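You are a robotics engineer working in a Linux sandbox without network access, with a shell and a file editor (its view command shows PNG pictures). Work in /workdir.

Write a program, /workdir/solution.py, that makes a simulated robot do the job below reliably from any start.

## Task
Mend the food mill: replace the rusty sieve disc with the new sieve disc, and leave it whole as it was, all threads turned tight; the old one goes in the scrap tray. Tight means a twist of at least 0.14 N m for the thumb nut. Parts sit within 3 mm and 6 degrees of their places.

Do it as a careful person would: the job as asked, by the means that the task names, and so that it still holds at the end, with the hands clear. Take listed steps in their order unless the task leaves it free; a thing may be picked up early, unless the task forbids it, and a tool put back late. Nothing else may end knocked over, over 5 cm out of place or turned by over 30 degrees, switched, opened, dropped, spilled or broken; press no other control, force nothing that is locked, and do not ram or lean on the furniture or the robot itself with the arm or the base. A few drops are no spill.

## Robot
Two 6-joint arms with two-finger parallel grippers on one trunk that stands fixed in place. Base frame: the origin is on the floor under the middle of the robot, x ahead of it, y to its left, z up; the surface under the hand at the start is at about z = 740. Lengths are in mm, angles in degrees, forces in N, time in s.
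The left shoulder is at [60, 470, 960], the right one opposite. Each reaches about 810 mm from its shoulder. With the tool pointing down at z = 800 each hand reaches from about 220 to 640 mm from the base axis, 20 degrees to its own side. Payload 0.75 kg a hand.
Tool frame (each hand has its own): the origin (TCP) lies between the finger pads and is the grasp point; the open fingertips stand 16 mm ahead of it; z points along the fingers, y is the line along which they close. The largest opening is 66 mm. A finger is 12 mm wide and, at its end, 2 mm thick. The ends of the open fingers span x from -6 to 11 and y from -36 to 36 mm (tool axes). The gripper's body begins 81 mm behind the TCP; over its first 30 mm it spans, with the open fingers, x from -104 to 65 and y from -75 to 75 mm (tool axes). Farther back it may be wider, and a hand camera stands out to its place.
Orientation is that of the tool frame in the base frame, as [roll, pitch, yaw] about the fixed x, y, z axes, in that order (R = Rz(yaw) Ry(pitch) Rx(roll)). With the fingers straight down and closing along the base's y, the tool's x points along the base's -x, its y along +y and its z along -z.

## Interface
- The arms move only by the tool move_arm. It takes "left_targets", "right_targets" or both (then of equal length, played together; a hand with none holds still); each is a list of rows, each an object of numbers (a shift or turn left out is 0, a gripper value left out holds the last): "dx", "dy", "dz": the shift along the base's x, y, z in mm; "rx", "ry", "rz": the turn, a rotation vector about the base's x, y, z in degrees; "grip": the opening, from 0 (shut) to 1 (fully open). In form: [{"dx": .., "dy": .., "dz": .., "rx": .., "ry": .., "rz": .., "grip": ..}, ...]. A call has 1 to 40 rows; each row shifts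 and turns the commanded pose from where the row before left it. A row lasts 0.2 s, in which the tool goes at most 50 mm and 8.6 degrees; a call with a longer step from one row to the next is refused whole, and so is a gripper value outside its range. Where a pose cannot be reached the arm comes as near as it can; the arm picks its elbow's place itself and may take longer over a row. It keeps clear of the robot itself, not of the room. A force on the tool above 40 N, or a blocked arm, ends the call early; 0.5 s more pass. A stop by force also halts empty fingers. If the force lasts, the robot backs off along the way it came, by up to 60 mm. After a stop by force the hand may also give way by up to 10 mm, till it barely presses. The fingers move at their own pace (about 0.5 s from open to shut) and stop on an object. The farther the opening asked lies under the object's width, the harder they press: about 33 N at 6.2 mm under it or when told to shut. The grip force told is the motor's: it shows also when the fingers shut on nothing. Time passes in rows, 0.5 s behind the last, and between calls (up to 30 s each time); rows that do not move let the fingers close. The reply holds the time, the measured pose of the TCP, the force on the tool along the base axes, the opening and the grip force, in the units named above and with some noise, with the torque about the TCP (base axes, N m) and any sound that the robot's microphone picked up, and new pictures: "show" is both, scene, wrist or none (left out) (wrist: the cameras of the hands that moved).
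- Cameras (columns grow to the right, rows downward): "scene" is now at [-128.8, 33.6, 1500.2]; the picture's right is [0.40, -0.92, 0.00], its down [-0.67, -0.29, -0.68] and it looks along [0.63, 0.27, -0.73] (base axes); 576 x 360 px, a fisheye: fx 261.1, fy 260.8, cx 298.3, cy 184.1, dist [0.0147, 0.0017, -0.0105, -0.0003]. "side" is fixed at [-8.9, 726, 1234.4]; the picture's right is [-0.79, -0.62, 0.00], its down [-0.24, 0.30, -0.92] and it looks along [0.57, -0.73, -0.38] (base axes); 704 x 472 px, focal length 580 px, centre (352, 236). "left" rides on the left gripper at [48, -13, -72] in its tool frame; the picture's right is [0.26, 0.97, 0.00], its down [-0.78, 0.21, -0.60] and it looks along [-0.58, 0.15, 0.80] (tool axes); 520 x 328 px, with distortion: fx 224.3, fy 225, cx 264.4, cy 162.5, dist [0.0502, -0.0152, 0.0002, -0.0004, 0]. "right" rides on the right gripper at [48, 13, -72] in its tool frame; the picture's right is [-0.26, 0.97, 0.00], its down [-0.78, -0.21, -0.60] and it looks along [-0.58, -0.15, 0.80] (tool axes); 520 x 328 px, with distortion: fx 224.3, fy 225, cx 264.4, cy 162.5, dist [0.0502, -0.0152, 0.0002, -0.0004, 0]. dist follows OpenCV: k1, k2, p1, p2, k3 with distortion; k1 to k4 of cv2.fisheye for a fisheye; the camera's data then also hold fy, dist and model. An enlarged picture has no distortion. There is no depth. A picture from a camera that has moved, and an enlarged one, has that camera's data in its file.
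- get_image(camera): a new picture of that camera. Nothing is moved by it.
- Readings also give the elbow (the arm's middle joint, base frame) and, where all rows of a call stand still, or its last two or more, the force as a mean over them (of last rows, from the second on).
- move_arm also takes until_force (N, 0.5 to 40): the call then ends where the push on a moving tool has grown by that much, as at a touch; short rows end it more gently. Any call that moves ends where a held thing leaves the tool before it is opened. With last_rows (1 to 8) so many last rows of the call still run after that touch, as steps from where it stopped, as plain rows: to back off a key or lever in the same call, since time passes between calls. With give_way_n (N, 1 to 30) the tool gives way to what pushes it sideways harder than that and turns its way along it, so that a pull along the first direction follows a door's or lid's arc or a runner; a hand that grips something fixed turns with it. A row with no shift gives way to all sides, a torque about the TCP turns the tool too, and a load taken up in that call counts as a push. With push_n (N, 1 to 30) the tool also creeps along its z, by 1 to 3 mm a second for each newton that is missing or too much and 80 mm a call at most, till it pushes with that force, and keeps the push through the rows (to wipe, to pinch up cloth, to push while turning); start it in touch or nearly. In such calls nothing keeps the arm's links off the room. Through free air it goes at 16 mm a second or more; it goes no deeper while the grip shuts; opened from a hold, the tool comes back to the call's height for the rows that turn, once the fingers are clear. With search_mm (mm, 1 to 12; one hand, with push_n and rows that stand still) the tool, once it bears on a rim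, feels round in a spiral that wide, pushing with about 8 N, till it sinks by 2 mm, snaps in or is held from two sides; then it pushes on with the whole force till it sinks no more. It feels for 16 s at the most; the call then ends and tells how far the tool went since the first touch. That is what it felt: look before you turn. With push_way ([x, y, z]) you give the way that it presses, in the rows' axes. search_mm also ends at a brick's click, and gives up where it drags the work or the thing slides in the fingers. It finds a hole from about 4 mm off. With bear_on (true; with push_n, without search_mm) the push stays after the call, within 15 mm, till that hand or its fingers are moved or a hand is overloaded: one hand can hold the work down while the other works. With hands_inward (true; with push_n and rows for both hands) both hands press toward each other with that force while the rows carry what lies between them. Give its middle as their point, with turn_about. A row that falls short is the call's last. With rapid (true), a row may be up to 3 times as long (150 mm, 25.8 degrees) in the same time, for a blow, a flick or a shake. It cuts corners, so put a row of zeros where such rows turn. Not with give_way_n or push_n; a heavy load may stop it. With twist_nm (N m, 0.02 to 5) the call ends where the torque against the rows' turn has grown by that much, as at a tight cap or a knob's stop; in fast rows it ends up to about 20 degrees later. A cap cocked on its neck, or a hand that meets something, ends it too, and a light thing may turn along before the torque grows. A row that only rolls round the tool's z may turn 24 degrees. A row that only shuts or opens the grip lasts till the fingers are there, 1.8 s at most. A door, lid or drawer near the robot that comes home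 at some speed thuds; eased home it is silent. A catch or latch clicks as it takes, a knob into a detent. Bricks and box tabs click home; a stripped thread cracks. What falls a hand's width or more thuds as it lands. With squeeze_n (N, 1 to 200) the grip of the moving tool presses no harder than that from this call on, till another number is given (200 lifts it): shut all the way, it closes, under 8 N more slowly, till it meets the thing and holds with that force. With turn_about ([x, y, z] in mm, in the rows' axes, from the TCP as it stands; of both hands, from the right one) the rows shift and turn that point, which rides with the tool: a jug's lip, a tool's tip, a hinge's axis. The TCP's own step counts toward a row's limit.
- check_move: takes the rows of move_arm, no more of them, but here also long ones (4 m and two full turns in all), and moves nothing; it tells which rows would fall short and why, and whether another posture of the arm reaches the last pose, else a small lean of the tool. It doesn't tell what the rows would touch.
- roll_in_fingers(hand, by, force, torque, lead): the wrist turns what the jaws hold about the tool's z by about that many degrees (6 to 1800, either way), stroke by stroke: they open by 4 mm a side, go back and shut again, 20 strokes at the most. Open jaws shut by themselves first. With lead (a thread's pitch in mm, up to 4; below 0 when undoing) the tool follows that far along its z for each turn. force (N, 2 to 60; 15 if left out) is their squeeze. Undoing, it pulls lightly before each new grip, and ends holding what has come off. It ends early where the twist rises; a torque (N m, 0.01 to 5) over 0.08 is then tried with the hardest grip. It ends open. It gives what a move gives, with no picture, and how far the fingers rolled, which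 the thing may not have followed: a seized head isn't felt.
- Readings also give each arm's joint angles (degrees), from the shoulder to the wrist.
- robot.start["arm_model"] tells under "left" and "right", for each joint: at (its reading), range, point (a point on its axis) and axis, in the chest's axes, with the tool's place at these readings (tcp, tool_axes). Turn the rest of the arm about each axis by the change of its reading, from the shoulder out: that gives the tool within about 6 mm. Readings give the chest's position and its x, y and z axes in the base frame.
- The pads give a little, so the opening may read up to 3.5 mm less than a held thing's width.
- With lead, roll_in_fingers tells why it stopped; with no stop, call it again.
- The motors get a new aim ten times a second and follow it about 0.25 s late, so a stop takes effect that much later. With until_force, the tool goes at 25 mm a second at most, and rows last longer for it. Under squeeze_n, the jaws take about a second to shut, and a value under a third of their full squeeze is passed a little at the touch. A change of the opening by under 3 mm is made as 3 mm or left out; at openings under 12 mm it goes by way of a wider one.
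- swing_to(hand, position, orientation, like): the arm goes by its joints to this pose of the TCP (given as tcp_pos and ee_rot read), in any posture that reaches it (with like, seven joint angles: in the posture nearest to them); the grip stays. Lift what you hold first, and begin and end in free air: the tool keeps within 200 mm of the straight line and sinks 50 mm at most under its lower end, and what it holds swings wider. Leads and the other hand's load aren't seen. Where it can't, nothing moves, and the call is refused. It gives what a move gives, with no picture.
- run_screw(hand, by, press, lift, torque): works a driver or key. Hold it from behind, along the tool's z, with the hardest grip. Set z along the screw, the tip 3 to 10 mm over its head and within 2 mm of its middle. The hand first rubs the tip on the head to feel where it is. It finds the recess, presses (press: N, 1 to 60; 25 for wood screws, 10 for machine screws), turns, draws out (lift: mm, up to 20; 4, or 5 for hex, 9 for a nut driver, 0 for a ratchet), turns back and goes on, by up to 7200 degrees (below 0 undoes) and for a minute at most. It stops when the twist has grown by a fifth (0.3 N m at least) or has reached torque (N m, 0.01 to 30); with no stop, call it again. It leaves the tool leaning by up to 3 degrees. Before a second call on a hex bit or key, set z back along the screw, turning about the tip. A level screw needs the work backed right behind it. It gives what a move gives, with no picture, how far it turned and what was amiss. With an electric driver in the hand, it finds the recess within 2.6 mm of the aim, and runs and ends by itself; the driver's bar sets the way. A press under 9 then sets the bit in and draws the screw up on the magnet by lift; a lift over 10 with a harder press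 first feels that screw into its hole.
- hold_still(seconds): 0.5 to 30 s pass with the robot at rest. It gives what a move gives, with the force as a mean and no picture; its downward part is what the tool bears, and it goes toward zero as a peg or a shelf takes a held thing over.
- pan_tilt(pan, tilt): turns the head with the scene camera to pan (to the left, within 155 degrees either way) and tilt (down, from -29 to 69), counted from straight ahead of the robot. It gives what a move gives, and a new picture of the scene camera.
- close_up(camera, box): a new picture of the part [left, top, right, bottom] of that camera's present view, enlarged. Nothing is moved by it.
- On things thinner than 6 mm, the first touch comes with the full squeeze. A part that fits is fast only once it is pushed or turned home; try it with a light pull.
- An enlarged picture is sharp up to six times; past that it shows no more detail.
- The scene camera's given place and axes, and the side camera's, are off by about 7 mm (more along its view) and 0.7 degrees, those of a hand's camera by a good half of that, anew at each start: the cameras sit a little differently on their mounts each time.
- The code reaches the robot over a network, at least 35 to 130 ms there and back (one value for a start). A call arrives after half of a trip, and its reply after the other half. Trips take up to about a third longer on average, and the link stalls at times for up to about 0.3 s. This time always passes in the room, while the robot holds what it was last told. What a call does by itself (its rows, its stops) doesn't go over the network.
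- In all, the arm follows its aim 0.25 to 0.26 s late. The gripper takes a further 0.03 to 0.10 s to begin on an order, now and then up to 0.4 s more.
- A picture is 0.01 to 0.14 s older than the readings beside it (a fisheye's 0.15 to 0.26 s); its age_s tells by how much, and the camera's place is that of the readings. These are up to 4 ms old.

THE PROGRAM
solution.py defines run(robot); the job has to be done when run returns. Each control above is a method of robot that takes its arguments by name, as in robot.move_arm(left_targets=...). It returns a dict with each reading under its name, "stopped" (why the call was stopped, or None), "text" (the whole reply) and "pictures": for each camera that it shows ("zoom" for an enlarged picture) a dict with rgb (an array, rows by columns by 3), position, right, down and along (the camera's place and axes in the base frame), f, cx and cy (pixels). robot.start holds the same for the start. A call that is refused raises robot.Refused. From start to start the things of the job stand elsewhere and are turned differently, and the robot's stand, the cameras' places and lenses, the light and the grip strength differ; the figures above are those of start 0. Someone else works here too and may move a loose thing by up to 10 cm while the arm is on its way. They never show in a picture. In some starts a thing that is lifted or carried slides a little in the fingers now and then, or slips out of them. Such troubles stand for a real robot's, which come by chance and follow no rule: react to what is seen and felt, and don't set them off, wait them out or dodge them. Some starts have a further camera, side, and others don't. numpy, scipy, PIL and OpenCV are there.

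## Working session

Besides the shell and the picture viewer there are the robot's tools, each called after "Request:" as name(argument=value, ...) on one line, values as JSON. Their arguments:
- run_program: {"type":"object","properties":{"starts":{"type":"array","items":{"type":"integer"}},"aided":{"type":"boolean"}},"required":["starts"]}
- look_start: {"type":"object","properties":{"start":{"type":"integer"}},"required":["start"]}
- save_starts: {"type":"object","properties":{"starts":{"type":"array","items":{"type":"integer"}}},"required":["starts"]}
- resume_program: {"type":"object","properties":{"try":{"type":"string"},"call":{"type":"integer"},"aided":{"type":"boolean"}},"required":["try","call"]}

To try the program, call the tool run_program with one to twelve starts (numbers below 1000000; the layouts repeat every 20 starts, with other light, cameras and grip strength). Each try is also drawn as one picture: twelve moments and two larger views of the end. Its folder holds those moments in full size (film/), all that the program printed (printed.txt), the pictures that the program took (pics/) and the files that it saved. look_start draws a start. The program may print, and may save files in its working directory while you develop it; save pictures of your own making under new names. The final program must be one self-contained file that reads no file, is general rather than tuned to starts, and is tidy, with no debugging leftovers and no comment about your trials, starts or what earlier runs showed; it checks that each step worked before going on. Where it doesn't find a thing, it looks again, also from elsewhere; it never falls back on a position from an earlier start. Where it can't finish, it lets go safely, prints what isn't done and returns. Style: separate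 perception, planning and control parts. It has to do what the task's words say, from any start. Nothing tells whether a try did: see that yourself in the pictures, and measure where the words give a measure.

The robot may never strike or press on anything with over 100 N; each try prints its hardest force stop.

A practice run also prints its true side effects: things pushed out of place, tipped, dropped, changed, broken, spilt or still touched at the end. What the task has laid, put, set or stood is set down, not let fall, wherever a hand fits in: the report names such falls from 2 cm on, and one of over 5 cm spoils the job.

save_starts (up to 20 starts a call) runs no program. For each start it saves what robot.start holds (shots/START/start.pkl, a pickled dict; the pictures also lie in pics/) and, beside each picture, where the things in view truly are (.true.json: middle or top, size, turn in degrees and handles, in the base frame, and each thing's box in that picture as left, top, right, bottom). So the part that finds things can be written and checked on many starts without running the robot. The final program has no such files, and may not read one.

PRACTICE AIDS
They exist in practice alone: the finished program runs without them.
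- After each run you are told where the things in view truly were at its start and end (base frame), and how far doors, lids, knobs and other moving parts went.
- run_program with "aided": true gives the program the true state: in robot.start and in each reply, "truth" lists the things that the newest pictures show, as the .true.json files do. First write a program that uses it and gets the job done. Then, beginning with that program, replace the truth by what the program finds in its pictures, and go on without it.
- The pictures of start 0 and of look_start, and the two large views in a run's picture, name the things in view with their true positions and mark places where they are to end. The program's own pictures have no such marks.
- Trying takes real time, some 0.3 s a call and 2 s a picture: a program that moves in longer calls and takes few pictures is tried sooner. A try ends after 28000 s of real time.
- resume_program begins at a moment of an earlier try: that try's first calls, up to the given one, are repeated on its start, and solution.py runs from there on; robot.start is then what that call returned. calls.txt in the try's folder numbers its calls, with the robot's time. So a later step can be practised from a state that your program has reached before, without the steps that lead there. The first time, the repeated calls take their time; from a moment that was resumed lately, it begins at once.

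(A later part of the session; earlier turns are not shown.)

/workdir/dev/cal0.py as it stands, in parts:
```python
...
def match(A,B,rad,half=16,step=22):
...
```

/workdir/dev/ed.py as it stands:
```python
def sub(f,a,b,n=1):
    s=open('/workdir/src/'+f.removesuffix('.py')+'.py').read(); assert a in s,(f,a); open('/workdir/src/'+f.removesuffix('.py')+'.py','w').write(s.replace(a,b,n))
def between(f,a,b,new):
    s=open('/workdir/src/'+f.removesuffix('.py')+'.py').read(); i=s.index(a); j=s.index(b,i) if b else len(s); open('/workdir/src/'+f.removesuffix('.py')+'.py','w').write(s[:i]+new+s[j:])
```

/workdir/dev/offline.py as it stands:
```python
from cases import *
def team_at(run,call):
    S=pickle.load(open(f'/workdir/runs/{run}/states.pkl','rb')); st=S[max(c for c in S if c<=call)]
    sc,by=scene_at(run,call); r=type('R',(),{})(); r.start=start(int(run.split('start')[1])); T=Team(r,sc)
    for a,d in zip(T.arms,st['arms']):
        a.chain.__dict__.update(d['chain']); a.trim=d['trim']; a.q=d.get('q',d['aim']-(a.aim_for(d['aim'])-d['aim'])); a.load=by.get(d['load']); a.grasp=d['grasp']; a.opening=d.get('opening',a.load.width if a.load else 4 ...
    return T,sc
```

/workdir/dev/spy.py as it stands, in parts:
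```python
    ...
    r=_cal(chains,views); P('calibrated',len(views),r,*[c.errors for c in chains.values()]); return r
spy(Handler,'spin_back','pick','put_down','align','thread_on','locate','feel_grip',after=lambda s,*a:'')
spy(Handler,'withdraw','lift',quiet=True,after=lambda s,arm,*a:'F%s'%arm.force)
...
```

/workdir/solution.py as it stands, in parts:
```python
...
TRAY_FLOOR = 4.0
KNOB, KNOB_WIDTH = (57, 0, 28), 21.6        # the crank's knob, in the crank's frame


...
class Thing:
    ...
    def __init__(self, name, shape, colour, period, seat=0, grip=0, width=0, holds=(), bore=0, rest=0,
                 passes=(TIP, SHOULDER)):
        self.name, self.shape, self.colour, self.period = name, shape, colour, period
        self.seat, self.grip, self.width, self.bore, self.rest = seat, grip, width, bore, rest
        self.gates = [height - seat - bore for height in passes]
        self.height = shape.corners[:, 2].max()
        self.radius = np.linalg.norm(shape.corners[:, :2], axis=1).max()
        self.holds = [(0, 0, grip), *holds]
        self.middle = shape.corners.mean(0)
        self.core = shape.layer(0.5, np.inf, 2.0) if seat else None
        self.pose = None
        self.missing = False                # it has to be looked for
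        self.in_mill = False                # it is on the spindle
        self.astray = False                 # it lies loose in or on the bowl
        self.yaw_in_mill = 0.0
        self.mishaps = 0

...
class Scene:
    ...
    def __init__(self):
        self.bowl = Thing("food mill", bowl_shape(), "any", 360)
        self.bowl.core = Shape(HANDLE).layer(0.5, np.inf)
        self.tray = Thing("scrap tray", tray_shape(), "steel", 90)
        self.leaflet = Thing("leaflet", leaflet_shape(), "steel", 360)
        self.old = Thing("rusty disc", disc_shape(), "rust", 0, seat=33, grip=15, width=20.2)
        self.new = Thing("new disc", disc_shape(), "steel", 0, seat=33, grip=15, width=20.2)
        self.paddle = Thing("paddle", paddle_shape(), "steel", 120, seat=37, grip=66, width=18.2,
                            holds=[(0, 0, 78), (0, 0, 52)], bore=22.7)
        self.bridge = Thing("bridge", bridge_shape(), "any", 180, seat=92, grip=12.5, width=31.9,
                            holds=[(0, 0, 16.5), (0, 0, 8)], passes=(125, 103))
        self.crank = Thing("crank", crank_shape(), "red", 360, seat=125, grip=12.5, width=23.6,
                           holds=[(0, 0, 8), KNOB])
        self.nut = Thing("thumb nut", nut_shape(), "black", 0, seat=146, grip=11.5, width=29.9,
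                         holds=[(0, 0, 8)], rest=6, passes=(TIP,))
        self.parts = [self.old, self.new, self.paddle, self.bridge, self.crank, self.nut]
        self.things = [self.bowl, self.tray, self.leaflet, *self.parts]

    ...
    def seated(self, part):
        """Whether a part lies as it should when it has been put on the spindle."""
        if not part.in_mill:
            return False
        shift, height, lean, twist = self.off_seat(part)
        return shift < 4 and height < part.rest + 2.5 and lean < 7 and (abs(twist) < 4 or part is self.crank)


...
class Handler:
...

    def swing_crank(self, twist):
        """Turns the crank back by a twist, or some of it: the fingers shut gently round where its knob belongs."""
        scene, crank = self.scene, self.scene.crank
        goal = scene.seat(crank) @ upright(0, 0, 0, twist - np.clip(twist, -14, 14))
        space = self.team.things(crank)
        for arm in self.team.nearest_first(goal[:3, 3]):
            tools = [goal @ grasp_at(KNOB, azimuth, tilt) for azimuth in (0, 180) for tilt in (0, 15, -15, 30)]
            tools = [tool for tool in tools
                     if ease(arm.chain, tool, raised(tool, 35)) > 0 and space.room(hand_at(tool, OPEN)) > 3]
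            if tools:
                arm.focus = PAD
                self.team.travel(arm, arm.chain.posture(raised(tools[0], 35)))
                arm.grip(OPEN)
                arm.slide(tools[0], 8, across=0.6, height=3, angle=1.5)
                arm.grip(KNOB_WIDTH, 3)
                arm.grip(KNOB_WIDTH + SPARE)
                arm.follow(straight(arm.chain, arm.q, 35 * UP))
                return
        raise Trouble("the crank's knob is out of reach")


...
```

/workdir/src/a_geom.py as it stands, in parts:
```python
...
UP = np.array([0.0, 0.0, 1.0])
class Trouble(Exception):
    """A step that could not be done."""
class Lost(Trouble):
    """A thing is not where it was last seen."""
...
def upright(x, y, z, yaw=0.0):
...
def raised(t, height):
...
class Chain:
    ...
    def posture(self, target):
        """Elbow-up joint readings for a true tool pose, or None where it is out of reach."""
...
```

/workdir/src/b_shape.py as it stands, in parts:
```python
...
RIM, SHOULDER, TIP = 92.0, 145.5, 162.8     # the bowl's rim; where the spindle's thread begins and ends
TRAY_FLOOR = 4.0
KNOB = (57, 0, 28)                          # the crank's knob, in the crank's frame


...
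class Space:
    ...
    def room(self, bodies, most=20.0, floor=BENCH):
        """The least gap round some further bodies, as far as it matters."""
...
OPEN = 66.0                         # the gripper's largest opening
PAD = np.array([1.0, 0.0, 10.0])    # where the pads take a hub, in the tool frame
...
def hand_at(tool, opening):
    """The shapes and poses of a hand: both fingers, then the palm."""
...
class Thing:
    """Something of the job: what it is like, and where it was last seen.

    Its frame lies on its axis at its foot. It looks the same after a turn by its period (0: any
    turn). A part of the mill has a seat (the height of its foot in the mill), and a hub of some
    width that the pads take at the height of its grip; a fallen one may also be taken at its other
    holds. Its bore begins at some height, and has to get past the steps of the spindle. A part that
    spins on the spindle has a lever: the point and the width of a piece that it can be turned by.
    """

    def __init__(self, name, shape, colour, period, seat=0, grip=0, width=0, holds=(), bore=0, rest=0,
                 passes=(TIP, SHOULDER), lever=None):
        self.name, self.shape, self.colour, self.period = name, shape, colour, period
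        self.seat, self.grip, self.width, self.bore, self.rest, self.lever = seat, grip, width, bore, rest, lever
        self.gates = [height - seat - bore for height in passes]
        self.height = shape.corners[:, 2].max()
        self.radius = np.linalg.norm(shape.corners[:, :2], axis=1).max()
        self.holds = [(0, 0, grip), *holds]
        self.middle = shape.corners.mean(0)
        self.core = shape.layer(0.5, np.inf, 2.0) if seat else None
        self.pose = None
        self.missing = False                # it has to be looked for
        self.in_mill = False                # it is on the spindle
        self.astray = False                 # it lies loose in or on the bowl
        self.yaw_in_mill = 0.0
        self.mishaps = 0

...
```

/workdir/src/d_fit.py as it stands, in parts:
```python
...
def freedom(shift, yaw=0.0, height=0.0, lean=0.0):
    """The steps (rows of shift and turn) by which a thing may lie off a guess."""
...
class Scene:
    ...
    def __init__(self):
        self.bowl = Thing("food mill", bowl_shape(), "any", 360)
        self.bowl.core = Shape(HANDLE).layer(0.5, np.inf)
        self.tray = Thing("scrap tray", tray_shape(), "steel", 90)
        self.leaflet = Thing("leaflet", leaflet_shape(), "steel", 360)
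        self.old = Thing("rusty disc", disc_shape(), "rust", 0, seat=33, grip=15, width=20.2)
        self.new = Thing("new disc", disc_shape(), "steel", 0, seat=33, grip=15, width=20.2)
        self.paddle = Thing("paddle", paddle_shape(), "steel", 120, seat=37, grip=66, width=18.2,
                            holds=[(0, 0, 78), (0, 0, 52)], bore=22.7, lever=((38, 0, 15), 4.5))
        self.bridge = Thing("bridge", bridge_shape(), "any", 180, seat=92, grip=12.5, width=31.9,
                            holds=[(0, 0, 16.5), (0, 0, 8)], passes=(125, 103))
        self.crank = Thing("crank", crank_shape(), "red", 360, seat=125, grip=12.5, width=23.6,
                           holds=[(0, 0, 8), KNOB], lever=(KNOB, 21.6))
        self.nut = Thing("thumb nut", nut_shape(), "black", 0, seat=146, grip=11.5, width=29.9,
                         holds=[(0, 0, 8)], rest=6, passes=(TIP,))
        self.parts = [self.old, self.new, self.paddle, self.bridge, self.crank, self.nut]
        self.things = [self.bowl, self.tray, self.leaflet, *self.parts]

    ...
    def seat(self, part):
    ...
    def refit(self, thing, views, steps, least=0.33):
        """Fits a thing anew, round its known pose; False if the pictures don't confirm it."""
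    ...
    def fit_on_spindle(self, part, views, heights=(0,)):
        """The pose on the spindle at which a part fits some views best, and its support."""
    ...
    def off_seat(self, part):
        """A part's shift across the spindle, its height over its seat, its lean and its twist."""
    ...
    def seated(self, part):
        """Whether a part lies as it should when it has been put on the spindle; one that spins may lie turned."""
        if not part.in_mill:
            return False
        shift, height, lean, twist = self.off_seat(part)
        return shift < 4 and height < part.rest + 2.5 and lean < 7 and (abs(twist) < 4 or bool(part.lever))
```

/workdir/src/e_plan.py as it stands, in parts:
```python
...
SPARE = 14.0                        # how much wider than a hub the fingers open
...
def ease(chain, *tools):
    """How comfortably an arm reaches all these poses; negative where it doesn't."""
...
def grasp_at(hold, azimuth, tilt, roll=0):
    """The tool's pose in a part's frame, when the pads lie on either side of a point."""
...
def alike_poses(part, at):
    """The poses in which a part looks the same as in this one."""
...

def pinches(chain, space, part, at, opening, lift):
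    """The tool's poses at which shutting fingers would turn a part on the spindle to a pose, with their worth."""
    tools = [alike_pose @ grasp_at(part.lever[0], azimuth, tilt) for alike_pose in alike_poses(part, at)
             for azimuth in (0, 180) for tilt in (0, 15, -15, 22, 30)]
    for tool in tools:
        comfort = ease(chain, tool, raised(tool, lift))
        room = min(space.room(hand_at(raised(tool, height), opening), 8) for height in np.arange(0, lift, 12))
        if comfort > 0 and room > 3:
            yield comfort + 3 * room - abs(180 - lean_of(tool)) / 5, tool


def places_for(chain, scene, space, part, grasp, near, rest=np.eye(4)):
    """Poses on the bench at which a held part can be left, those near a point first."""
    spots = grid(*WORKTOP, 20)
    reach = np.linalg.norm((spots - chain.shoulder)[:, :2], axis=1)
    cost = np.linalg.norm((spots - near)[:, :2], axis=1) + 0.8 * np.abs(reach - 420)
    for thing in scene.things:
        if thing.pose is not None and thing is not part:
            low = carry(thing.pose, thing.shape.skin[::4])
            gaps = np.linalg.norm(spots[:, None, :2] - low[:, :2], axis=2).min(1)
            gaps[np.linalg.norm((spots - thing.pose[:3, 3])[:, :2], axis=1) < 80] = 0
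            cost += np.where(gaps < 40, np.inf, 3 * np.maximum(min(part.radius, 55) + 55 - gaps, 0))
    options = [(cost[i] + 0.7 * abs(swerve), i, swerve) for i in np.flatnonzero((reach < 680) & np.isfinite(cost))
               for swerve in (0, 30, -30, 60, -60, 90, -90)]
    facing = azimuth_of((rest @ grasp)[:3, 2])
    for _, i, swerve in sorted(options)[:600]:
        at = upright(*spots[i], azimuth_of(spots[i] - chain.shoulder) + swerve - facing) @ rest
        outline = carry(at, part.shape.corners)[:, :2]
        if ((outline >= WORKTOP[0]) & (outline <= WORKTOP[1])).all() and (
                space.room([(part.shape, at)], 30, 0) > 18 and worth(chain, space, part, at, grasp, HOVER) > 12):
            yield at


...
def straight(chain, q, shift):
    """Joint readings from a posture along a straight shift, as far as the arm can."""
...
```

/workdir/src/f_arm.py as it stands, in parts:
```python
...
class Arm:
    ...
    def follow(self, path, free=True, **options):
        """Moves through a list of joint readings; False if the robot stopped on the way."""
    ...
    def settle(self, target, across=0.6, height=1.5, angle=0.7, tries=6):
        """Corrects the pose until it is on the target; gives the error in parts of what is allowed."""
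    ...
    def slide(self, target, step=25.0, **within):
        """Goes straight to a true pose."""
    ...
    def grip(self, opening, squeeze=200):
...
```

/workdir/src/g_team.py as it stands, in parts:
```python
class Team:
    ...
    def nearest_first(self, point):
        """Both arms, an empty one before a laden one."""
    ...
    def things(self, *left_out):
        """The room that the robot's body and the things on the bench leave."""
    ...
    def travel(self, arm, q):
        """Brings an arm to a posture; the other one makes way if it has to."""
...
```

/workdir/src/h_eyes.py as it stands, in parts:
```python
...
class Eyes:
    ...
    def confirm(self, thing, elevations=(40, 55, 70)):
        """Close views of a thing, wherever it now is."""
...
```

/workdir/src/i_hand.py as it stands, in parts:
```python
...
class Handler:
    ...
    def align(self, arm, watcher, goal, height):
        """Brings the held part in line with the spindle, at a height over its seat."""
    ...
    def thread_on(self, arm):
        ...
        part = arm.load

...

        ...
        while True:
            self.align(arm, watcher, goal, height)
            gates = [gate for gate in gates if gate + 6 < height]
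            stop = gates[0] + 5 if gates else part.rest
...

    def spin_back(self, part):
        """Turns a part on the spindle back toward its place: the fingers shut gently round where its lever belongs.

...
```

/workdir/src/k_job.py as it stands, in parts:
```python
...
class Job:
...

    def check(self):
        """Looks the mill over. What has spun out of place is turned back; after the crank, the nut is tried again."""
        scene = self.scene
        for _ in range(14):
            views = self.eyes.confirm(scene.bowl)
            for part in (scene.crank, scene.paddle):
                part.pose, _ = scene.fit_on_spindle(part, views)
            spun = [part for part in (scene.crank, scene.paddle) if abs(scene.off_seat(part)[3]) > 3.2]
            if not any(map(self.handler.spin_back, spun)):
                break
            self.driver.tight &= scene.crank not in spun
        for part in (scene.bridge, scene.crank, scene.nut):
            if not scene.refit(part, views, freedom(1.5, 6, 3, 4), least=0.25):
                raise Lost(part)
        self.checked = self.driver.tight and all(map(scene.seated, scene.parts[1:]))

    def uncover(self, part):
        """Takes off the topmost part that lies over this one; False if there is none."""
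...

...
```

```bash
cd /workdir/dev; cat > t_p2.py <<'E'
from offline import *
T,sc=team_at('040_start50',68); part=sc.paddle; sp=T.things(part); ch=T.arms[0].chain
for point in ((38,0,15),(32,0,22),(27,0,25),(22,0,25)):
  for op in (20,29):
    out=[]
    for k,at in enumerate(alike_poses(part,sc.seat(part))):
        for az,tilt in ((180,8),(180,15),(180,22),(180,30),(0,-8),(0,-15),(0,-22)):
            tool=at@grasp_at(point,az,tilt)
            if k: out.append('%d/%d/%d:%.0f,%.0f,e%d'%(k,az,tilt,min(sp.room(hand_at(raised(tool,h),op)[:2],8) for h in range(0,130,12)),min(sp.room(hand_at(raised(tool,h),op)[2:],8) for h in range(0,130,12)),ease(ch,tool)))
    print(point,op,' '.join(out))
E
python t_p2.py
```

```text
(38, 0, 15) 20 1/180/8:-8,-3,e16 1/180/15:-4,8,e13 1/180/22:-5,8,e10 1/180/30:-10,8,e5 1/0/-8:-8,-10,e19 1/0/-15:-4,-9,e16 1/0/-22:-5,-2,e12 2/180/8:-8,-3,e17 2/180/15:-4,8,e14 2/180/22:-4,8,e11 2/180/30:-10,8,e8 2/0/-8:-8,-10,e20 2/0/-15:-4,-9,e17 2/0/-22:-5,-2,e13
(38, 0, 15) 29 1/180/8:-8,-3,e16 1/180/15:-5,8,e13 1/180/22:-6,8,e10 1/180/30:-11,8,e5 1/0/-8:-8,-10,e19 1/0/-15:-5,-9,e16 1/0/-22:-6,-2,e12 2/180/8:-9,-3,e17 2/180/15:-5,8,e14 2/180/22:-5,8,e11 2/180/30:-11,8,e8 2/0/-8:-9,-10,e20 2/0/-15:-6,-9,e17 2/0/-22:-6,-2,e13
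(32, 0, 22) 20 1/180/8:-8,-4,e17 1/180/15:-5,3,e14 1/180/22:-3,8,e11 1/180/30:-4,8,e7 1/0/-8:-8,-9,e21 1/0/-15:-6,-8,e17 1/0/-22:-4,-6,e13 2/180/8:-8,-4,e18 2/180/15:-6,3,e15 2/180/22:-3,8,e12 2/180/30:-4,8,e9 2/0/-8:-8,-9,e21 2/0/-15:-6,-8,e18 2/0/-22:-4,-6,e14
(32, 0, 22) 29 1/180/8:-8,-4,e17 1/180/15:-8,3,e14 1/180/22:-5,8,e11 1/180/30:-5,8,e7 1/0/-8:-8,-9,e21 1/0/-15:-8,-8,e17 1/0/-22:-5,-6,e13 2/180/8:-8,-4,e18 2/180/15:-8,3,e15 2/180/22:-5,8,e12 2/180/30:-4,8,e9 2/0/-8:-8,-9,e21 2/0/-15:-8,-8,e18 2/0/-22:-5,-6,e14
(27, 0, 25) 20 1/180/8:-8,-2,e18 1/180/15:-8,2,e15 1/180/22:-6,8,e11 1/180/30:-3,8,e7 1/0/-8:-8,-9,e21 1/0/-15:-8,-10,e18 1/0/-22:-7,-7,e14 2/180/8:-8,-3,e18 2/180/15:-8,2,e16 2/180/22:-6,8,e13 2/180/30:-3,8,e9 2/0/-8:-8,-9,e21 2/0/-15:-8,-10,e18 2/0/-22:-7,-7,e15
(27, 0, 25) 29 1/180/8:-8,-2,e18 1/180/15:-8,2,e15 1/180/22:-8,8,e11 1/180/30:-4,8,e7 1/0/-8:-8,-9,e21 1/0/-15:-8,-10,e18 1/0/-22:-8,-7,e14 2/180/8:-8,-3,e18 2/180/15:-8,2,e16 2/180/22:-8,8,e13 2/180/30:-4,8,e9 2/0/-8:-8,-9,e21 2/0/-15:-8,-10,e18 2/0/-22:-8,-7,e15
(22, 0, 25) 20 1/180/8:-9,-3,e18 1/180/15:-9,1,e15 1/180/22:-8,5,e12 1/180/30:-6,8,e8 1/0/-8:-9,-9,e22 1/0/-15:-9,-9,e18 1/0/-22:-8,-7,e15 2/180/8:-9,-8,e18 2/180/15:-8,1,e16 2/180/22:-8,5,e13 2/180/30:-6,8,e10 2/0/-8:-8,-9,e21 2/0/-15:-8,-9,e19 2/0/-22:-8,-7,e16
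(22, 0, 25) 29 1/180/8:-8,-3,e18 1/180/15:-8,1,e15 1/180/22:-8,5,e12 1/180/30:-8,8,e8 1/0/-8:-8,-9,e22 1/0/-15:-8,-9,e18 1/0/-22:-8,-7,e15 2/180/8:-10,-8,e18 2/180/15:-8,1,e16 2/180/22:-8,5,e13 2/180/30:-8,8,e10 2/0/-8:-9,-9,e21 2/0/-15:-8,-9,e19 2/0/-22:-8,-7,e16
```

```bash
cd /workdir; sed -n 650,802p runs/040_start50/log.txt | grep -E "measure\(|STOP|= creep|press" | cut -c1-150 | sed -e 's/  */ /g'; sed -n 770,800p runs/040_start50/log.txt | grep turn_to | tail -8 | cut -c1-100
```

```text
 692 measure(8) -> 6.55 T: bowl [418, -96, 821] y-129.0 t0; crank [358, -134, 883] y-169.0 t3; nut [385, -129, 900] y6.0 t0
 702 measure() -> 6.08 T: bowl [418, -96, 821] y-129.0 t0; crank [358, -134, 883] y-169.0 t3; nut [385, -129, 900] y6.0 t0
 707 press(right, 7.00) -> None F[2.2 2.6 9.1]
 713 measure() -> 4.82 T: bowl [418, -96, 821] y-129.0 t0; crank [358, -135, 883] y-169.0 t3; nut [386, -129, 899] y58.0 t0
 716 press(right, 7.00) -> None F[-1. 0.3 7.1]
 722 measure() -> 4.06 T: bowl [419, -98, 821] y-130.0 t0; crank [357, -136, 883] y-171.0 t3; nut [386, -131, 898] y110.0 t0
 725 press(right, 7.00) -> None F[ 5. 4.2 10.6]
 731 measure() -> 3.21 T: bowl [419, -98, 821] y-130.0 t0; crank [357, -136, 883] y-170.0 t3; nut [385, -131, 897] y161.0 t0
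 739 press(right, 7.00) -> None F[ 2.5 2.8 10. ]
 745 measure() -> 2.34 T: bowl [418, -98, 821] y-130.0 t0; crank [357, -136, 883] y-170.0 t3; nut [385, -131, 897] y-153.0 t0
 751 press(right, 7.00) -> None F[1.6 2.7 6.6]
 757 measure() -> 1.47 T: bowl [420, -103, 821] y-132.0 t0; crank [357, -138, 883] y-172.0 t3; nut [385, -134, 896] y-99.0 t0
 761 press(right, 12.00) -> None F[ 0.6 0.7 15.8]
 786 = creep False 
 790 measure() -> 0.55 T: bowl [419, -103, 821] y-132.0 t0; crank [357, -139, 883] y-171.0 t4; nut [385, -135, 895] y-35.0 t0
 798 press(right, 12.00) -> None F[ 6.2 4. 15. ]
 824 = creep False 
 828 measure() -> -0.26 T: bowl [419, -103, 821] y-133.0 t0; crank [356, -140, 883] y-171.0 t3; nut [384, -135, 894] y23.0 t0
 833 press(right, 12.00) -> None F[ 4.4 4.4 15.6]
 841 = creep True 
 844 measure() -> -0.66 T: bowl [418, -104, 821] y-133.0 t0; crank [356, -140, 883] y-171.0 t3; nut [384, -135, 894] y-11.0 t0
 834        turn_to(187.76, 6) -> True az187.9 F[ 3.9  3.  15.7] Tz0.06
 835        turn_to(175.90, 6) -> True az176.5 F[ 1.8  3.2 14.2] Tz0.14
 836        turn_to(172.55, 6) -> True az173.5 F[ 2.   1.6 11.2] Tz0.22
 837        turn_to(169.47, 6) -> True az169.6 F[ 3.7  3.1 13.5] Tz0.06
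 838        turn_to(157.58, 6) -> True az158.4 F[ 4.3  4.8 12.6] Tz0.21
 839        turn_to(154.44, 6) -> True az155.7 F[ 3.5  3.3 11. ] Tz0.25
 840        turn_to(151.73, 6) -> True az153.4 F[ 2.8  2.9 11.2] Tz0.30
 841        turn_to(151.40, 6) -> True az153.0 F[ 3.7  3.5 13.1] Tz0.34
```

```bash
cd /workdir/dev; cat > e1.py <<'E'
from ed import *
sub('b_shape','''KNOB = (57, 0, 28)                          # the crank's knob, in the crank's frame
''','''KNOB, KNOB_WIDTH = (57, 0, 28), 21.6        # the crank's knob, in the crank's frame
''')
sub('b_shape','''    holds. Its bore begins at some height, and has to get past the steps of the spindle. A part that
    spins on the spindle has a lever: the point and the width of a piece that it can be turned by.
''','''    holds. Its bore begins at some height, and has to get past the steps of the spindle.
''')
sub('b_shape','''                 passes=(TIP, SHOULDER), lever=None):
''','''                 passes=(TIP, SHOULDER)):
''')
sub('b_shape','''self.seat, self.grip, self.width, self.bore, self.rest, self.lever = seat, grip, width, bore, rest, lever
''','''self.seat, self.grip, self.width, self.bore, self.rest = seat, grip, width, bore, rest
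''')
sub('d_fit','holds=[(0, 0, 78), (0, 0, 52)], bore=22.7, lever=((38, 0, 15), 4.5))','holds=[(0, 0, 78), (0, 0, 52)], bore=22.7)')
sub('d_fit','holds=[(0, 0, 8), KNOB], lever=(KNOB, 21.6))','holds=[(0, 0, 8), KNOB])')
sub('d_fit','''        """Whether a part lies as it should when it has been put on the spindle; one that spins may lie turned."""''','''        """Whether a part lies as it should when it has been put on the spindle."""''')
sub('d_fit','(abs(twist) < 4 or bool(part.lever))','(abs(twist) < 4 or part is self.crank)')
between('e_plan','def pinches(','def places_for(','')
between('i_hand','    def spin_back(',None,'''    def swing_crank(self, twist):
        """Turns the crank back by a twist, or some of it: the fingers shut gently round where its knob belongs."""
        scene, crank = self.scene, self.scene.crank
        goal = scene.seat(crank) @ upright(0, 0, 0, twist - np.clip(twist, -14, 14))
        space = self.team.things(crank)
        for arm in self.team.nearest_first(goal[:3, 3]):
            tools = [goal @ grasp_at(KNOB, azimuth, tilt) for azimuth in (0, 180) for tilt in (0, 15, -15, 30)]
            tools = [tool for tool in tools
                     if ease(arm.chain, tool, raised(tool, 35)) > 0 and space.room(hand_at(tool, OPEN)) > 3]
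            if tools:
                arm.focus = PAD
                self.team.travel(arm, arm.chain.posture(raised(tools[0], 35)))
                arm.grip(OPEN)
                arm.slide(tools[0], 8, across=0.6, height=3, angle=1.5)
                arm.grip(KNOB_WIDTH, 3)
                arm.grip(KNOB_WIDTH + SPARE)
                arm.follow(straight(arm.chain, arm.q, 35 * UP))
                return
        raise Trouble("the crank's knob is out of reach")
''')
between('k_job','    def check(','    def uncover(','''    def check(self):
        """Looks the mill over. A crank that the nut has dragged along is turned back, and the nut tried again."""
        scene = self.scene
        for _ in range(14):
            views = self.eyes.confirm(scene.bowl)
            scene.crank.pose, _ = scene.fit_on_spindle(scene.crank, views)
            twist = scene.off_seat(scene.crank)[3]
            if abs(twist) < 3:
                break
            self.driver.tight = False
            self.handler.swing_crank(twist)
        for part in (scene.bridge, scene.crank, scene.nut):
            if not scene.refit(part, views, freedom(1.5, 6, 3, 4), least=0.25):
                raise Lost(part)
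        self.checked = self.driver.tight and all(map(scene.seated, scene.parts[1:]))

''')
E
python e1.py; sed -i "s/'spin_back'/'swing_crank'/" spy.py; cd ..; sed -n 404,545p runs/040_start51/log.txt | grep -E "align\(|lower|post|settle|= pick|refit\(paddle" | cut -c1-150 | sed -e 's/  */ /g' | head -60
```

```text
 427 refit(paddle, [V90], arr) -> True s0.65 d[-0.5 0.23 -0.61 0. 0. -1.18] <483.5 -561.8 739.4 y-33.2 l0.0>
 431 settle(right, <484.5 -565.1 838.8 y-73.2 l154.0>) -> 0.76 [-0.31 1.1 -0.98 -0.05 0.02 -0.02]
 432 refit(paddle, [V91], arr) -> True s0.64 d[0. 0.55 0.07 0. 0. 0.93] <483.5 -561.2 739.5 y-32.2 l0.0>
 433 settle(right, <484.6 -564.5 822.9 y-72.2 l154.0>) -> 0.74 [ 0.32 0.67 0.62 -0.07 -0.1 0.04]
 436 settle(right, <484.6 -564.5 814.9 y-72.2 l154.0>) -> 0.54 [-0.29 0.15 0.02 -0.04 -0.08 0.01]
 441 refit(paddle, [V92], arr) -> True s0.64 d[ 0.45 -0.29 0.55 -0.5 -0.43 -0.36] <483.7 -561.9 783.6 y-32.3 l0.4>
 443 refit(paddle, [V93], arr) -> True s0.65 d[ 0.39 -0.28 0.08 -0.07 -0.16 -0.26] <383.1 -116.8 926.7 y-43.3 l0.2>
 445 settle(right, <382.6 -119.8 1002.6 y-82.5 l153.3>) -> 0.40 [-0.59 0.01 -0.72 -0.08 0.28 0.11]
 445 post(right)
 446 = post left 
 446 align(right, left, function, 150.80)
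 448 refit(paddle, [V94,V95], arr) -> True s0.52 d[-0.25 -0.64 -0.33 -0.07 0.18 -0.29] <382.9 -116.7 928.2 y-43.4 l0.1>
 456 lower(right, <383.4 -119.4 960.2 y-82.2 l153.3>) -> 2.36 F[1.2 2.3 0.1]
 456 align(right, left, function, 110.46)
 458 refit(paddle, [V96,V97], arr) -> True s0.54 d[-0.02 0.9 0.05 0.41 0.01 0.5 ] <382.9 -114.9 887.5 y-42.6 l0.7>
 463 settle(right, <383.1 -119.6 962.5 y-82.7 l153.7>) -> 0.68 [-0.14 0.16 -0.03 -0.1 0.34 0.2 ]
 465 lower(right, <383.1 -119.6 960.2 y-82.7 l153.7>) -> 2.10 F[ 0.2 -0.3 -1.8]
 465 align(right, left, function, 110.20)
 467 refit(paddle, [V98,V99], arr) -> True s0.53 d[-0.23 -0.23 0.07 -0.46 0.09 -0.51] <381.0 -116.4 887.3 y-43.3 l0.3>
 469 settle(right, <383.1 -119.8 962.2 y-82.1 l153.2>) -> 0.91 [-0.35 -0.1 -0.6 -0.07 0.25 0.16]
 471 refit(paddle, [V100,V101], arr) -> True s0.54 d[-0.17 0.16 -0.02 0.28 0.12 0.27] <382.9 -115.7 887.8 y-42.8 l0.4>
 473 lower(right, <383.2 -119.6 960.1 y-82.3 l153.5>) -> 1.65 F[2.3 1.3 0.2]
 473 align(right, left, function, 109.75)
 475 refit(paddle, [V102,V103], arr) -> True s0.54 d[ 0.15 0.09 -0.04 0.16 -0.1 0.11] <383.6 -115.1 886.8 y-43.1 l0.7>
 481 settle(right, <383.1 -119.7 961.8 y-82.5 l153.7>) -> 0.98 [-0.15 -0.36 -0.25 -0.1 0.35 0.05]
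 483 lower(right, <383.1 -119.7 960.1 y-82.5 l153.7>) -> 2.20 F[2.4 1.1 0.5]
 483 align(right, left, function, 110.30)
 485 refit(paddle, [V104,V105], arr) -> True s0.55 d[ 0.02 -0.18 0.22 -0.21 -0.01 -0.21] <382.9 -114.2 887.8 y-42.9 l0.5>
 488 settle(right, <383.0 -119.7 962.1 y-82.3 l153.5>) -> 0.93 [-0.19 -0.32 -0.55 -0.16 0.19 0.38]
 490 refit(paddle, [V106,V107], arr) -> True s0.54 d[ 0.01 0.02 0.03 0.13 0.01 -0. ] <382.9 -115.7 887.9 y-43.3 l0.3>
 492 lower(right, <383.1 -119.7 959.9 y-82.3 l153.6>) -> 1.87 F[ 1.3 1.5 -0.4]
 492 align(right, left, function, 109.97)
 494 refit(paddle, [V108,V109], arr) -> True s0.53 d[-0.28 -0.08 0.01 -0.1 0.17 -0.08] <382.1 -115.9 887.4 y-42.7 l0.1>
 497 settle(right, <383.1 -119.7 961.8 y-82.1 l153.5>) -> 0.73 [-0.12 -0.26 0.5 -0.19 0.21 0.03]
 499 lower(right, <383.1 -119.7 959.9 y-82.1 l153.5>) -> 1.69 F[1.6 1.2 0.2]
 499 align(right, left, function, 109.79)
 501 refit(paddle, [V110,V111], arr) -> True s0.54 d[ 0.28 0. -0.15 0.14 -0.15 0.13] <383.1 -115.6 886.7 y-42.7 l0.6>
 507 settle(right, <383.1 -119.6 961.7 y-82.3 l153.6>) -> 3.43 [-1. -0.94 -2.72 -0.28 0.55 -0.2 ]
 509 lower(right, <383.1 -119.6 960.0 y-82.3 l153.6>) -> 1.64 F[ 0.4 0.2 -2. ]
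 509 align(right, left, function, 109.74)
 511 refit(paddle, [V112,V113], arr) -> True s0.54 d[ 0.03 0.38 0.03 -0.14 -0.06 -0.16] <380.6 -117.7 886.8 y-43.0 l0.4>
 515 settle(right, <383.2 -120.0 961.6 y-82.2 l153.5>) -> 0.71 [-0.2 0.2 -0.92 -0.11 0.33 0.13]
 517 refit(paddle, [V114,V115], arr) -> True s0.53 d[-0.17 -0.35 -0.11 0.01 0.15 -0.11] <382.9 -116.6 887.6 y-43.2 l0.2>
 519 lower(right, <383.0 -119.8 960.1 y-82.0 l153.5>) -> 2.34 F[1. 1.4 0. ]
 519 align(right, left, function, 110.44)
 521 refit(paddle, [V116,V117], arr) -> True s0.54 d[-0.06 0.54 0.09 0.22 0.01 0.11] <383.4 -115.2 887.7 y-42.4 l0.5>
 525 settle(right, <383.1 -120.0 962.4 y-82.1 l153.7>) -> 0.77 [-0.21 -0.22 -0.38 -0.15 0.11 -0.12]
 527 lower(right, <383.1 -120.0 960.0 y-82.1 l153.7>) -> -1.54 F[ 1.5 1.7 -0.8]
 527 align(right, left, function, 106.56)
 529 refit(paddle, [V118,V119], arr) -> True s0.55 d[ 0.22 -0.59 0.06 -0.47 -0.15 -0.36] <382.5 -119.2 883.4 y-43.5 l0.9>
 534 settle(right, <383.2 -120.0 958.4 y-81.8 l153.3>) -> 0.96 [ 0.05 0.38 0.44 0.09 -0.06 -0.06]
 536 refit(paddle, [V120,V121], arr) -> True s0.53 d[-0.23 -0.17 0.08 0.14 0.19 -0.04] <382.5 -116.8 883.2 y-42.9 l0.3>
 540 lower(right, <383.2 -119.8 942.6 y-81.7 l153.4>) -> -0.44 F[-0.8 -1.1 -1.1]
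 540 align(right, left, function, 90.36)
 542 refit(paddle, [V122,V123], arr) -> True s0.53 d[-0.04 0.32 -0.23 0.28 0.04 0.38] <383.4 -115.4 867.2 y-42.5 l0.2>
 543 settle(right, <383.1 -119.8 942.4 y-82.1 l153.7>) -> 0.82 [ 0.29 0.15 0.72 0.33 -0.19 0.06]
 557 lower(right, <383.1 -119.8 852.0 y-82.1 l153.7>) -> -0.19 F[-1. -1.9 -0.2]
 560 refit(paddle, [V124], arr) -> True s0.63 d[-0.11 -0.05 0.38 0.35 0.04 0.03] <383.4 -114.1 777.3 y-42.8 l1.1>
```

```bash
cd /workdir/dev; cat > e1.py <<'E'
from ed import *
sub('i_hand','if gate + 6 < height]','if gate + 8 < height]')
E
python e1.py; cat > sm.py <<'E'
import re,glob,sys,collections
for f in sorted(glob.glob('/workdir/runs/%s_*/log.txt'%sys.argv[1])):
    picks=collections.Counter(); al=collections.Counter(); ex=[]; cur=None; tilt=0; weak=[]; last=0; nopost=0; slid=[]; L=open(f).read().split('\n'); bad=[]
    for i,l in enumerate(L):
        m=re.search(r' pick\(\w+, (.*?),',l)
        if m: cur=m[1][:3]; picks[cur]+=1
        if ' align(' in l: al[cur]+=1; nopost+=', None,' in l
        m=re.match(r' *(\d+) +!! (\w+) (\w+) \[(.*)\]',l)
        if m and (m[1]!=last): last=m[1]; ex.append('%s:%s:%s:%s'%(m[1],m[2],m[3],m[4].replace(' is not where it was','')[4:40]))
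        m=re.match(r' *(\d+) +(STOP|SHORT|SOUND) (.*)',l)
        if m: ex.append('%s:%s'%(m[1],'torque' if 'torque grew' in l else 'left' if 'left the tool' in l else m[3][:90]))
        m=re.search(r'bowl \[.*?\] y\S+ t(\d+)',l)
        if m: tilt=max(tilt,int(m[1]))
        m=re.match(r' *(\d+) +refit\((.*?),.*-> True s([\d.]+) d\[(.*?)\]',l)
        if m:
            d=[float(x) for x in m[4].split()]
            if float(m[3])<0.42: weak.append('%s:%s:%s'%(m[1],m[2][:6],m[3]))
            if m[2] not in('food mill','scrap tray') and (max(map(abs,d[:3]))>4.5 or max(map(abs,d[3:5]))>6): slid.append('%s:%s'%(m[1],m[2][:6]))
        m=re.match(r' *(\d+) +settle.*-> ([\d.]+)',l)
        if m and float(m[2])>3.5: bad.append(m[1])
    print(f.split('/')[3],'picks',dict(picks),'aligns',dict(al),'nopost',nopost,'tilt',tilt,'\n   ',ex,'\n    weak',weak[:8],'slid',slid[:10],'unsettled',bad[:8])
E
python sm.py 040
```

```text
040_start41 picks {'thu': 2, 'cra': 2, 'bri': 2, 'pad': 2, 'rus': 1, 'new': 1} aligns {'new': 3, 'pad': 3, 'bri': 3, 'cra': 5, 'thu': 3} nopost 0 tilt 0 
    [] 
    weak [] slid [] unsettled []
040_start44 picks {'thu': 2, 'cra': 2, 'bri': 2, 'pad': 2, 'rus': 1, 'new': 1} aligns {'new': 3, 'pad': 8, 'bri': 3, 'cra': 3, 'thu': 2} nopost 0 tilt 0 
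    [] 
    weak [] slid [] unsettled []
040_start45 picks {'thu': 2, 'cra': 2, 'bri': 2, 'pad': 2, 'rus': 2, 'new': 1} aligns {'new': 3, 'pad': 3, 'bri': 3, 'cra': 3, 'thu': 3} nopost 0 tilt 0 
    [] 
    weak [] slid [] unsettled ['564', '653']
040_start46 picks {'thu': 2, 'cra': 2, 'bri': 2, 'pad': 2, 'rus': 2, 'new': 35} aligns {'new': 4, 'pad': 3, 'bri': 3, 'cra': 3, 'thu': 2} nopost 0 tilt 0 
    ['457:left', '457:lift:Dropped:new disc', '658:left', '658:lift:Dropped:new disc', '934:left', '934:lift:Dropped:new disc'] 
    weak ['324:new di:0.37'] slid ['324:new di', '328:new di', '1241:paddle'] unsettled []
040_start47 picks {'thu': 2, 'cra': 2, 'bri': 2, 'pad': 2, 'rus': 2, 'new': 2} aligns {'new': 3, 'pad': 4, 'bri': 4, 'cra': 3, 'thu': 3} nopost 0 tilt 0 
    [] 
    weak [] slid [] unsettled ['585']
040_start50 picks {'thu': 2, 'cra': 2, 'bri': 2, 'pad': 2, 'rus': 2, 'new': 2} aligns {'new': 3, 'pad': 3, 'bri': 4, 'cra': 3, 'thu': 2} nopost 0 tilt 0 
    [] 
    weak [] slid [] unsettled []
040_start51 picks {'thu': 3, 'cra': 2, 'bri': 2, 'pad': 2, 'rus': 2, 'new': 2} aligns {'new': 3, 'pad': 11, 'bri': 3, 'cra': 4, 'thu': 3} nopost 0 tilt 0 
    ['688:locate:Lost:thumb nut', '776:torque', '825:torque'] 
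    weak [] slid ['371:new di'] unsettled ['381', '742']
040_start52 picks {'thu': 2, 'cra': 2, 'bri': 3, 'pad': 2, 'rus': 3, 'new': 6} aligns {'new': 4, 'pad': 4, 'bri': 3, 'cra': 4, 'thu': 2} nopost 0 tilt 27 
    ['316:locate:Lost:rusty disc', '390:locate:Lost:new disc', '501:align:Lost:food mill', '656:locate:Lost:bridge'] 
    weak ['222:bridge:0.32', '226:bridge:0.37', '244:bridge:0.38', '638:paddle:0.37'] slid ['241:bridge', '365:new di', '587:paddle'] unsettled ['309']
```

```bash
cd /workdir; ls; wc -l src/*.py; ls runs | tail -20; df -h /workdir | tail -1; cat dev/mk.sh; cat dev/m_job.py
```

```text
__pycache__
dev
env.sh
pics
runs
shots
solution.py
src
src_bak_038
start0
tab.py
   246 src/a_geom.py
   248 src/b_shape.py
   222 src/c_view.py
   461 src/d_fit.py
   278 src/e_plan.py
   223 src/f_arm.py
    63 src/g_team.py
   176 src/h_eyes.py
   146 src/i_hand.py
   135 src/j_nut.py
   216 src/k_job.py
    13 src/l_run.py
  2427 total
039_start0
039_start12
039_start15
039_start2
039_start21
039_start23
039_start25
039_start26
039_start27
039_start28
039_start29
039_start4
040_start41
040_start44
040_start45
040_start46
040_start47
040_start50
040_start51
040_start52
/dev/vda        252G  6.9G   75G   9% /
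#!/bin/bash
# mk.sh main [resume tuple] [until]
cd /workdir; (cat src/*.py dev/spy.py; echo "RESUME=${2:-None}; UNTIL=${3:-None}"; cat dev/$1.py) > solution.py; python -m py_compile solution.py && python -m pyflakes solution.py 2>/dev/null | head
def run(robot):
    robot=Robot(robot); job=JOB[0]=restore(robot,*RESUME[:2]) if RESUME else Job(robot)
    guarded(lambda: stepwise(job,UNTIL))
```

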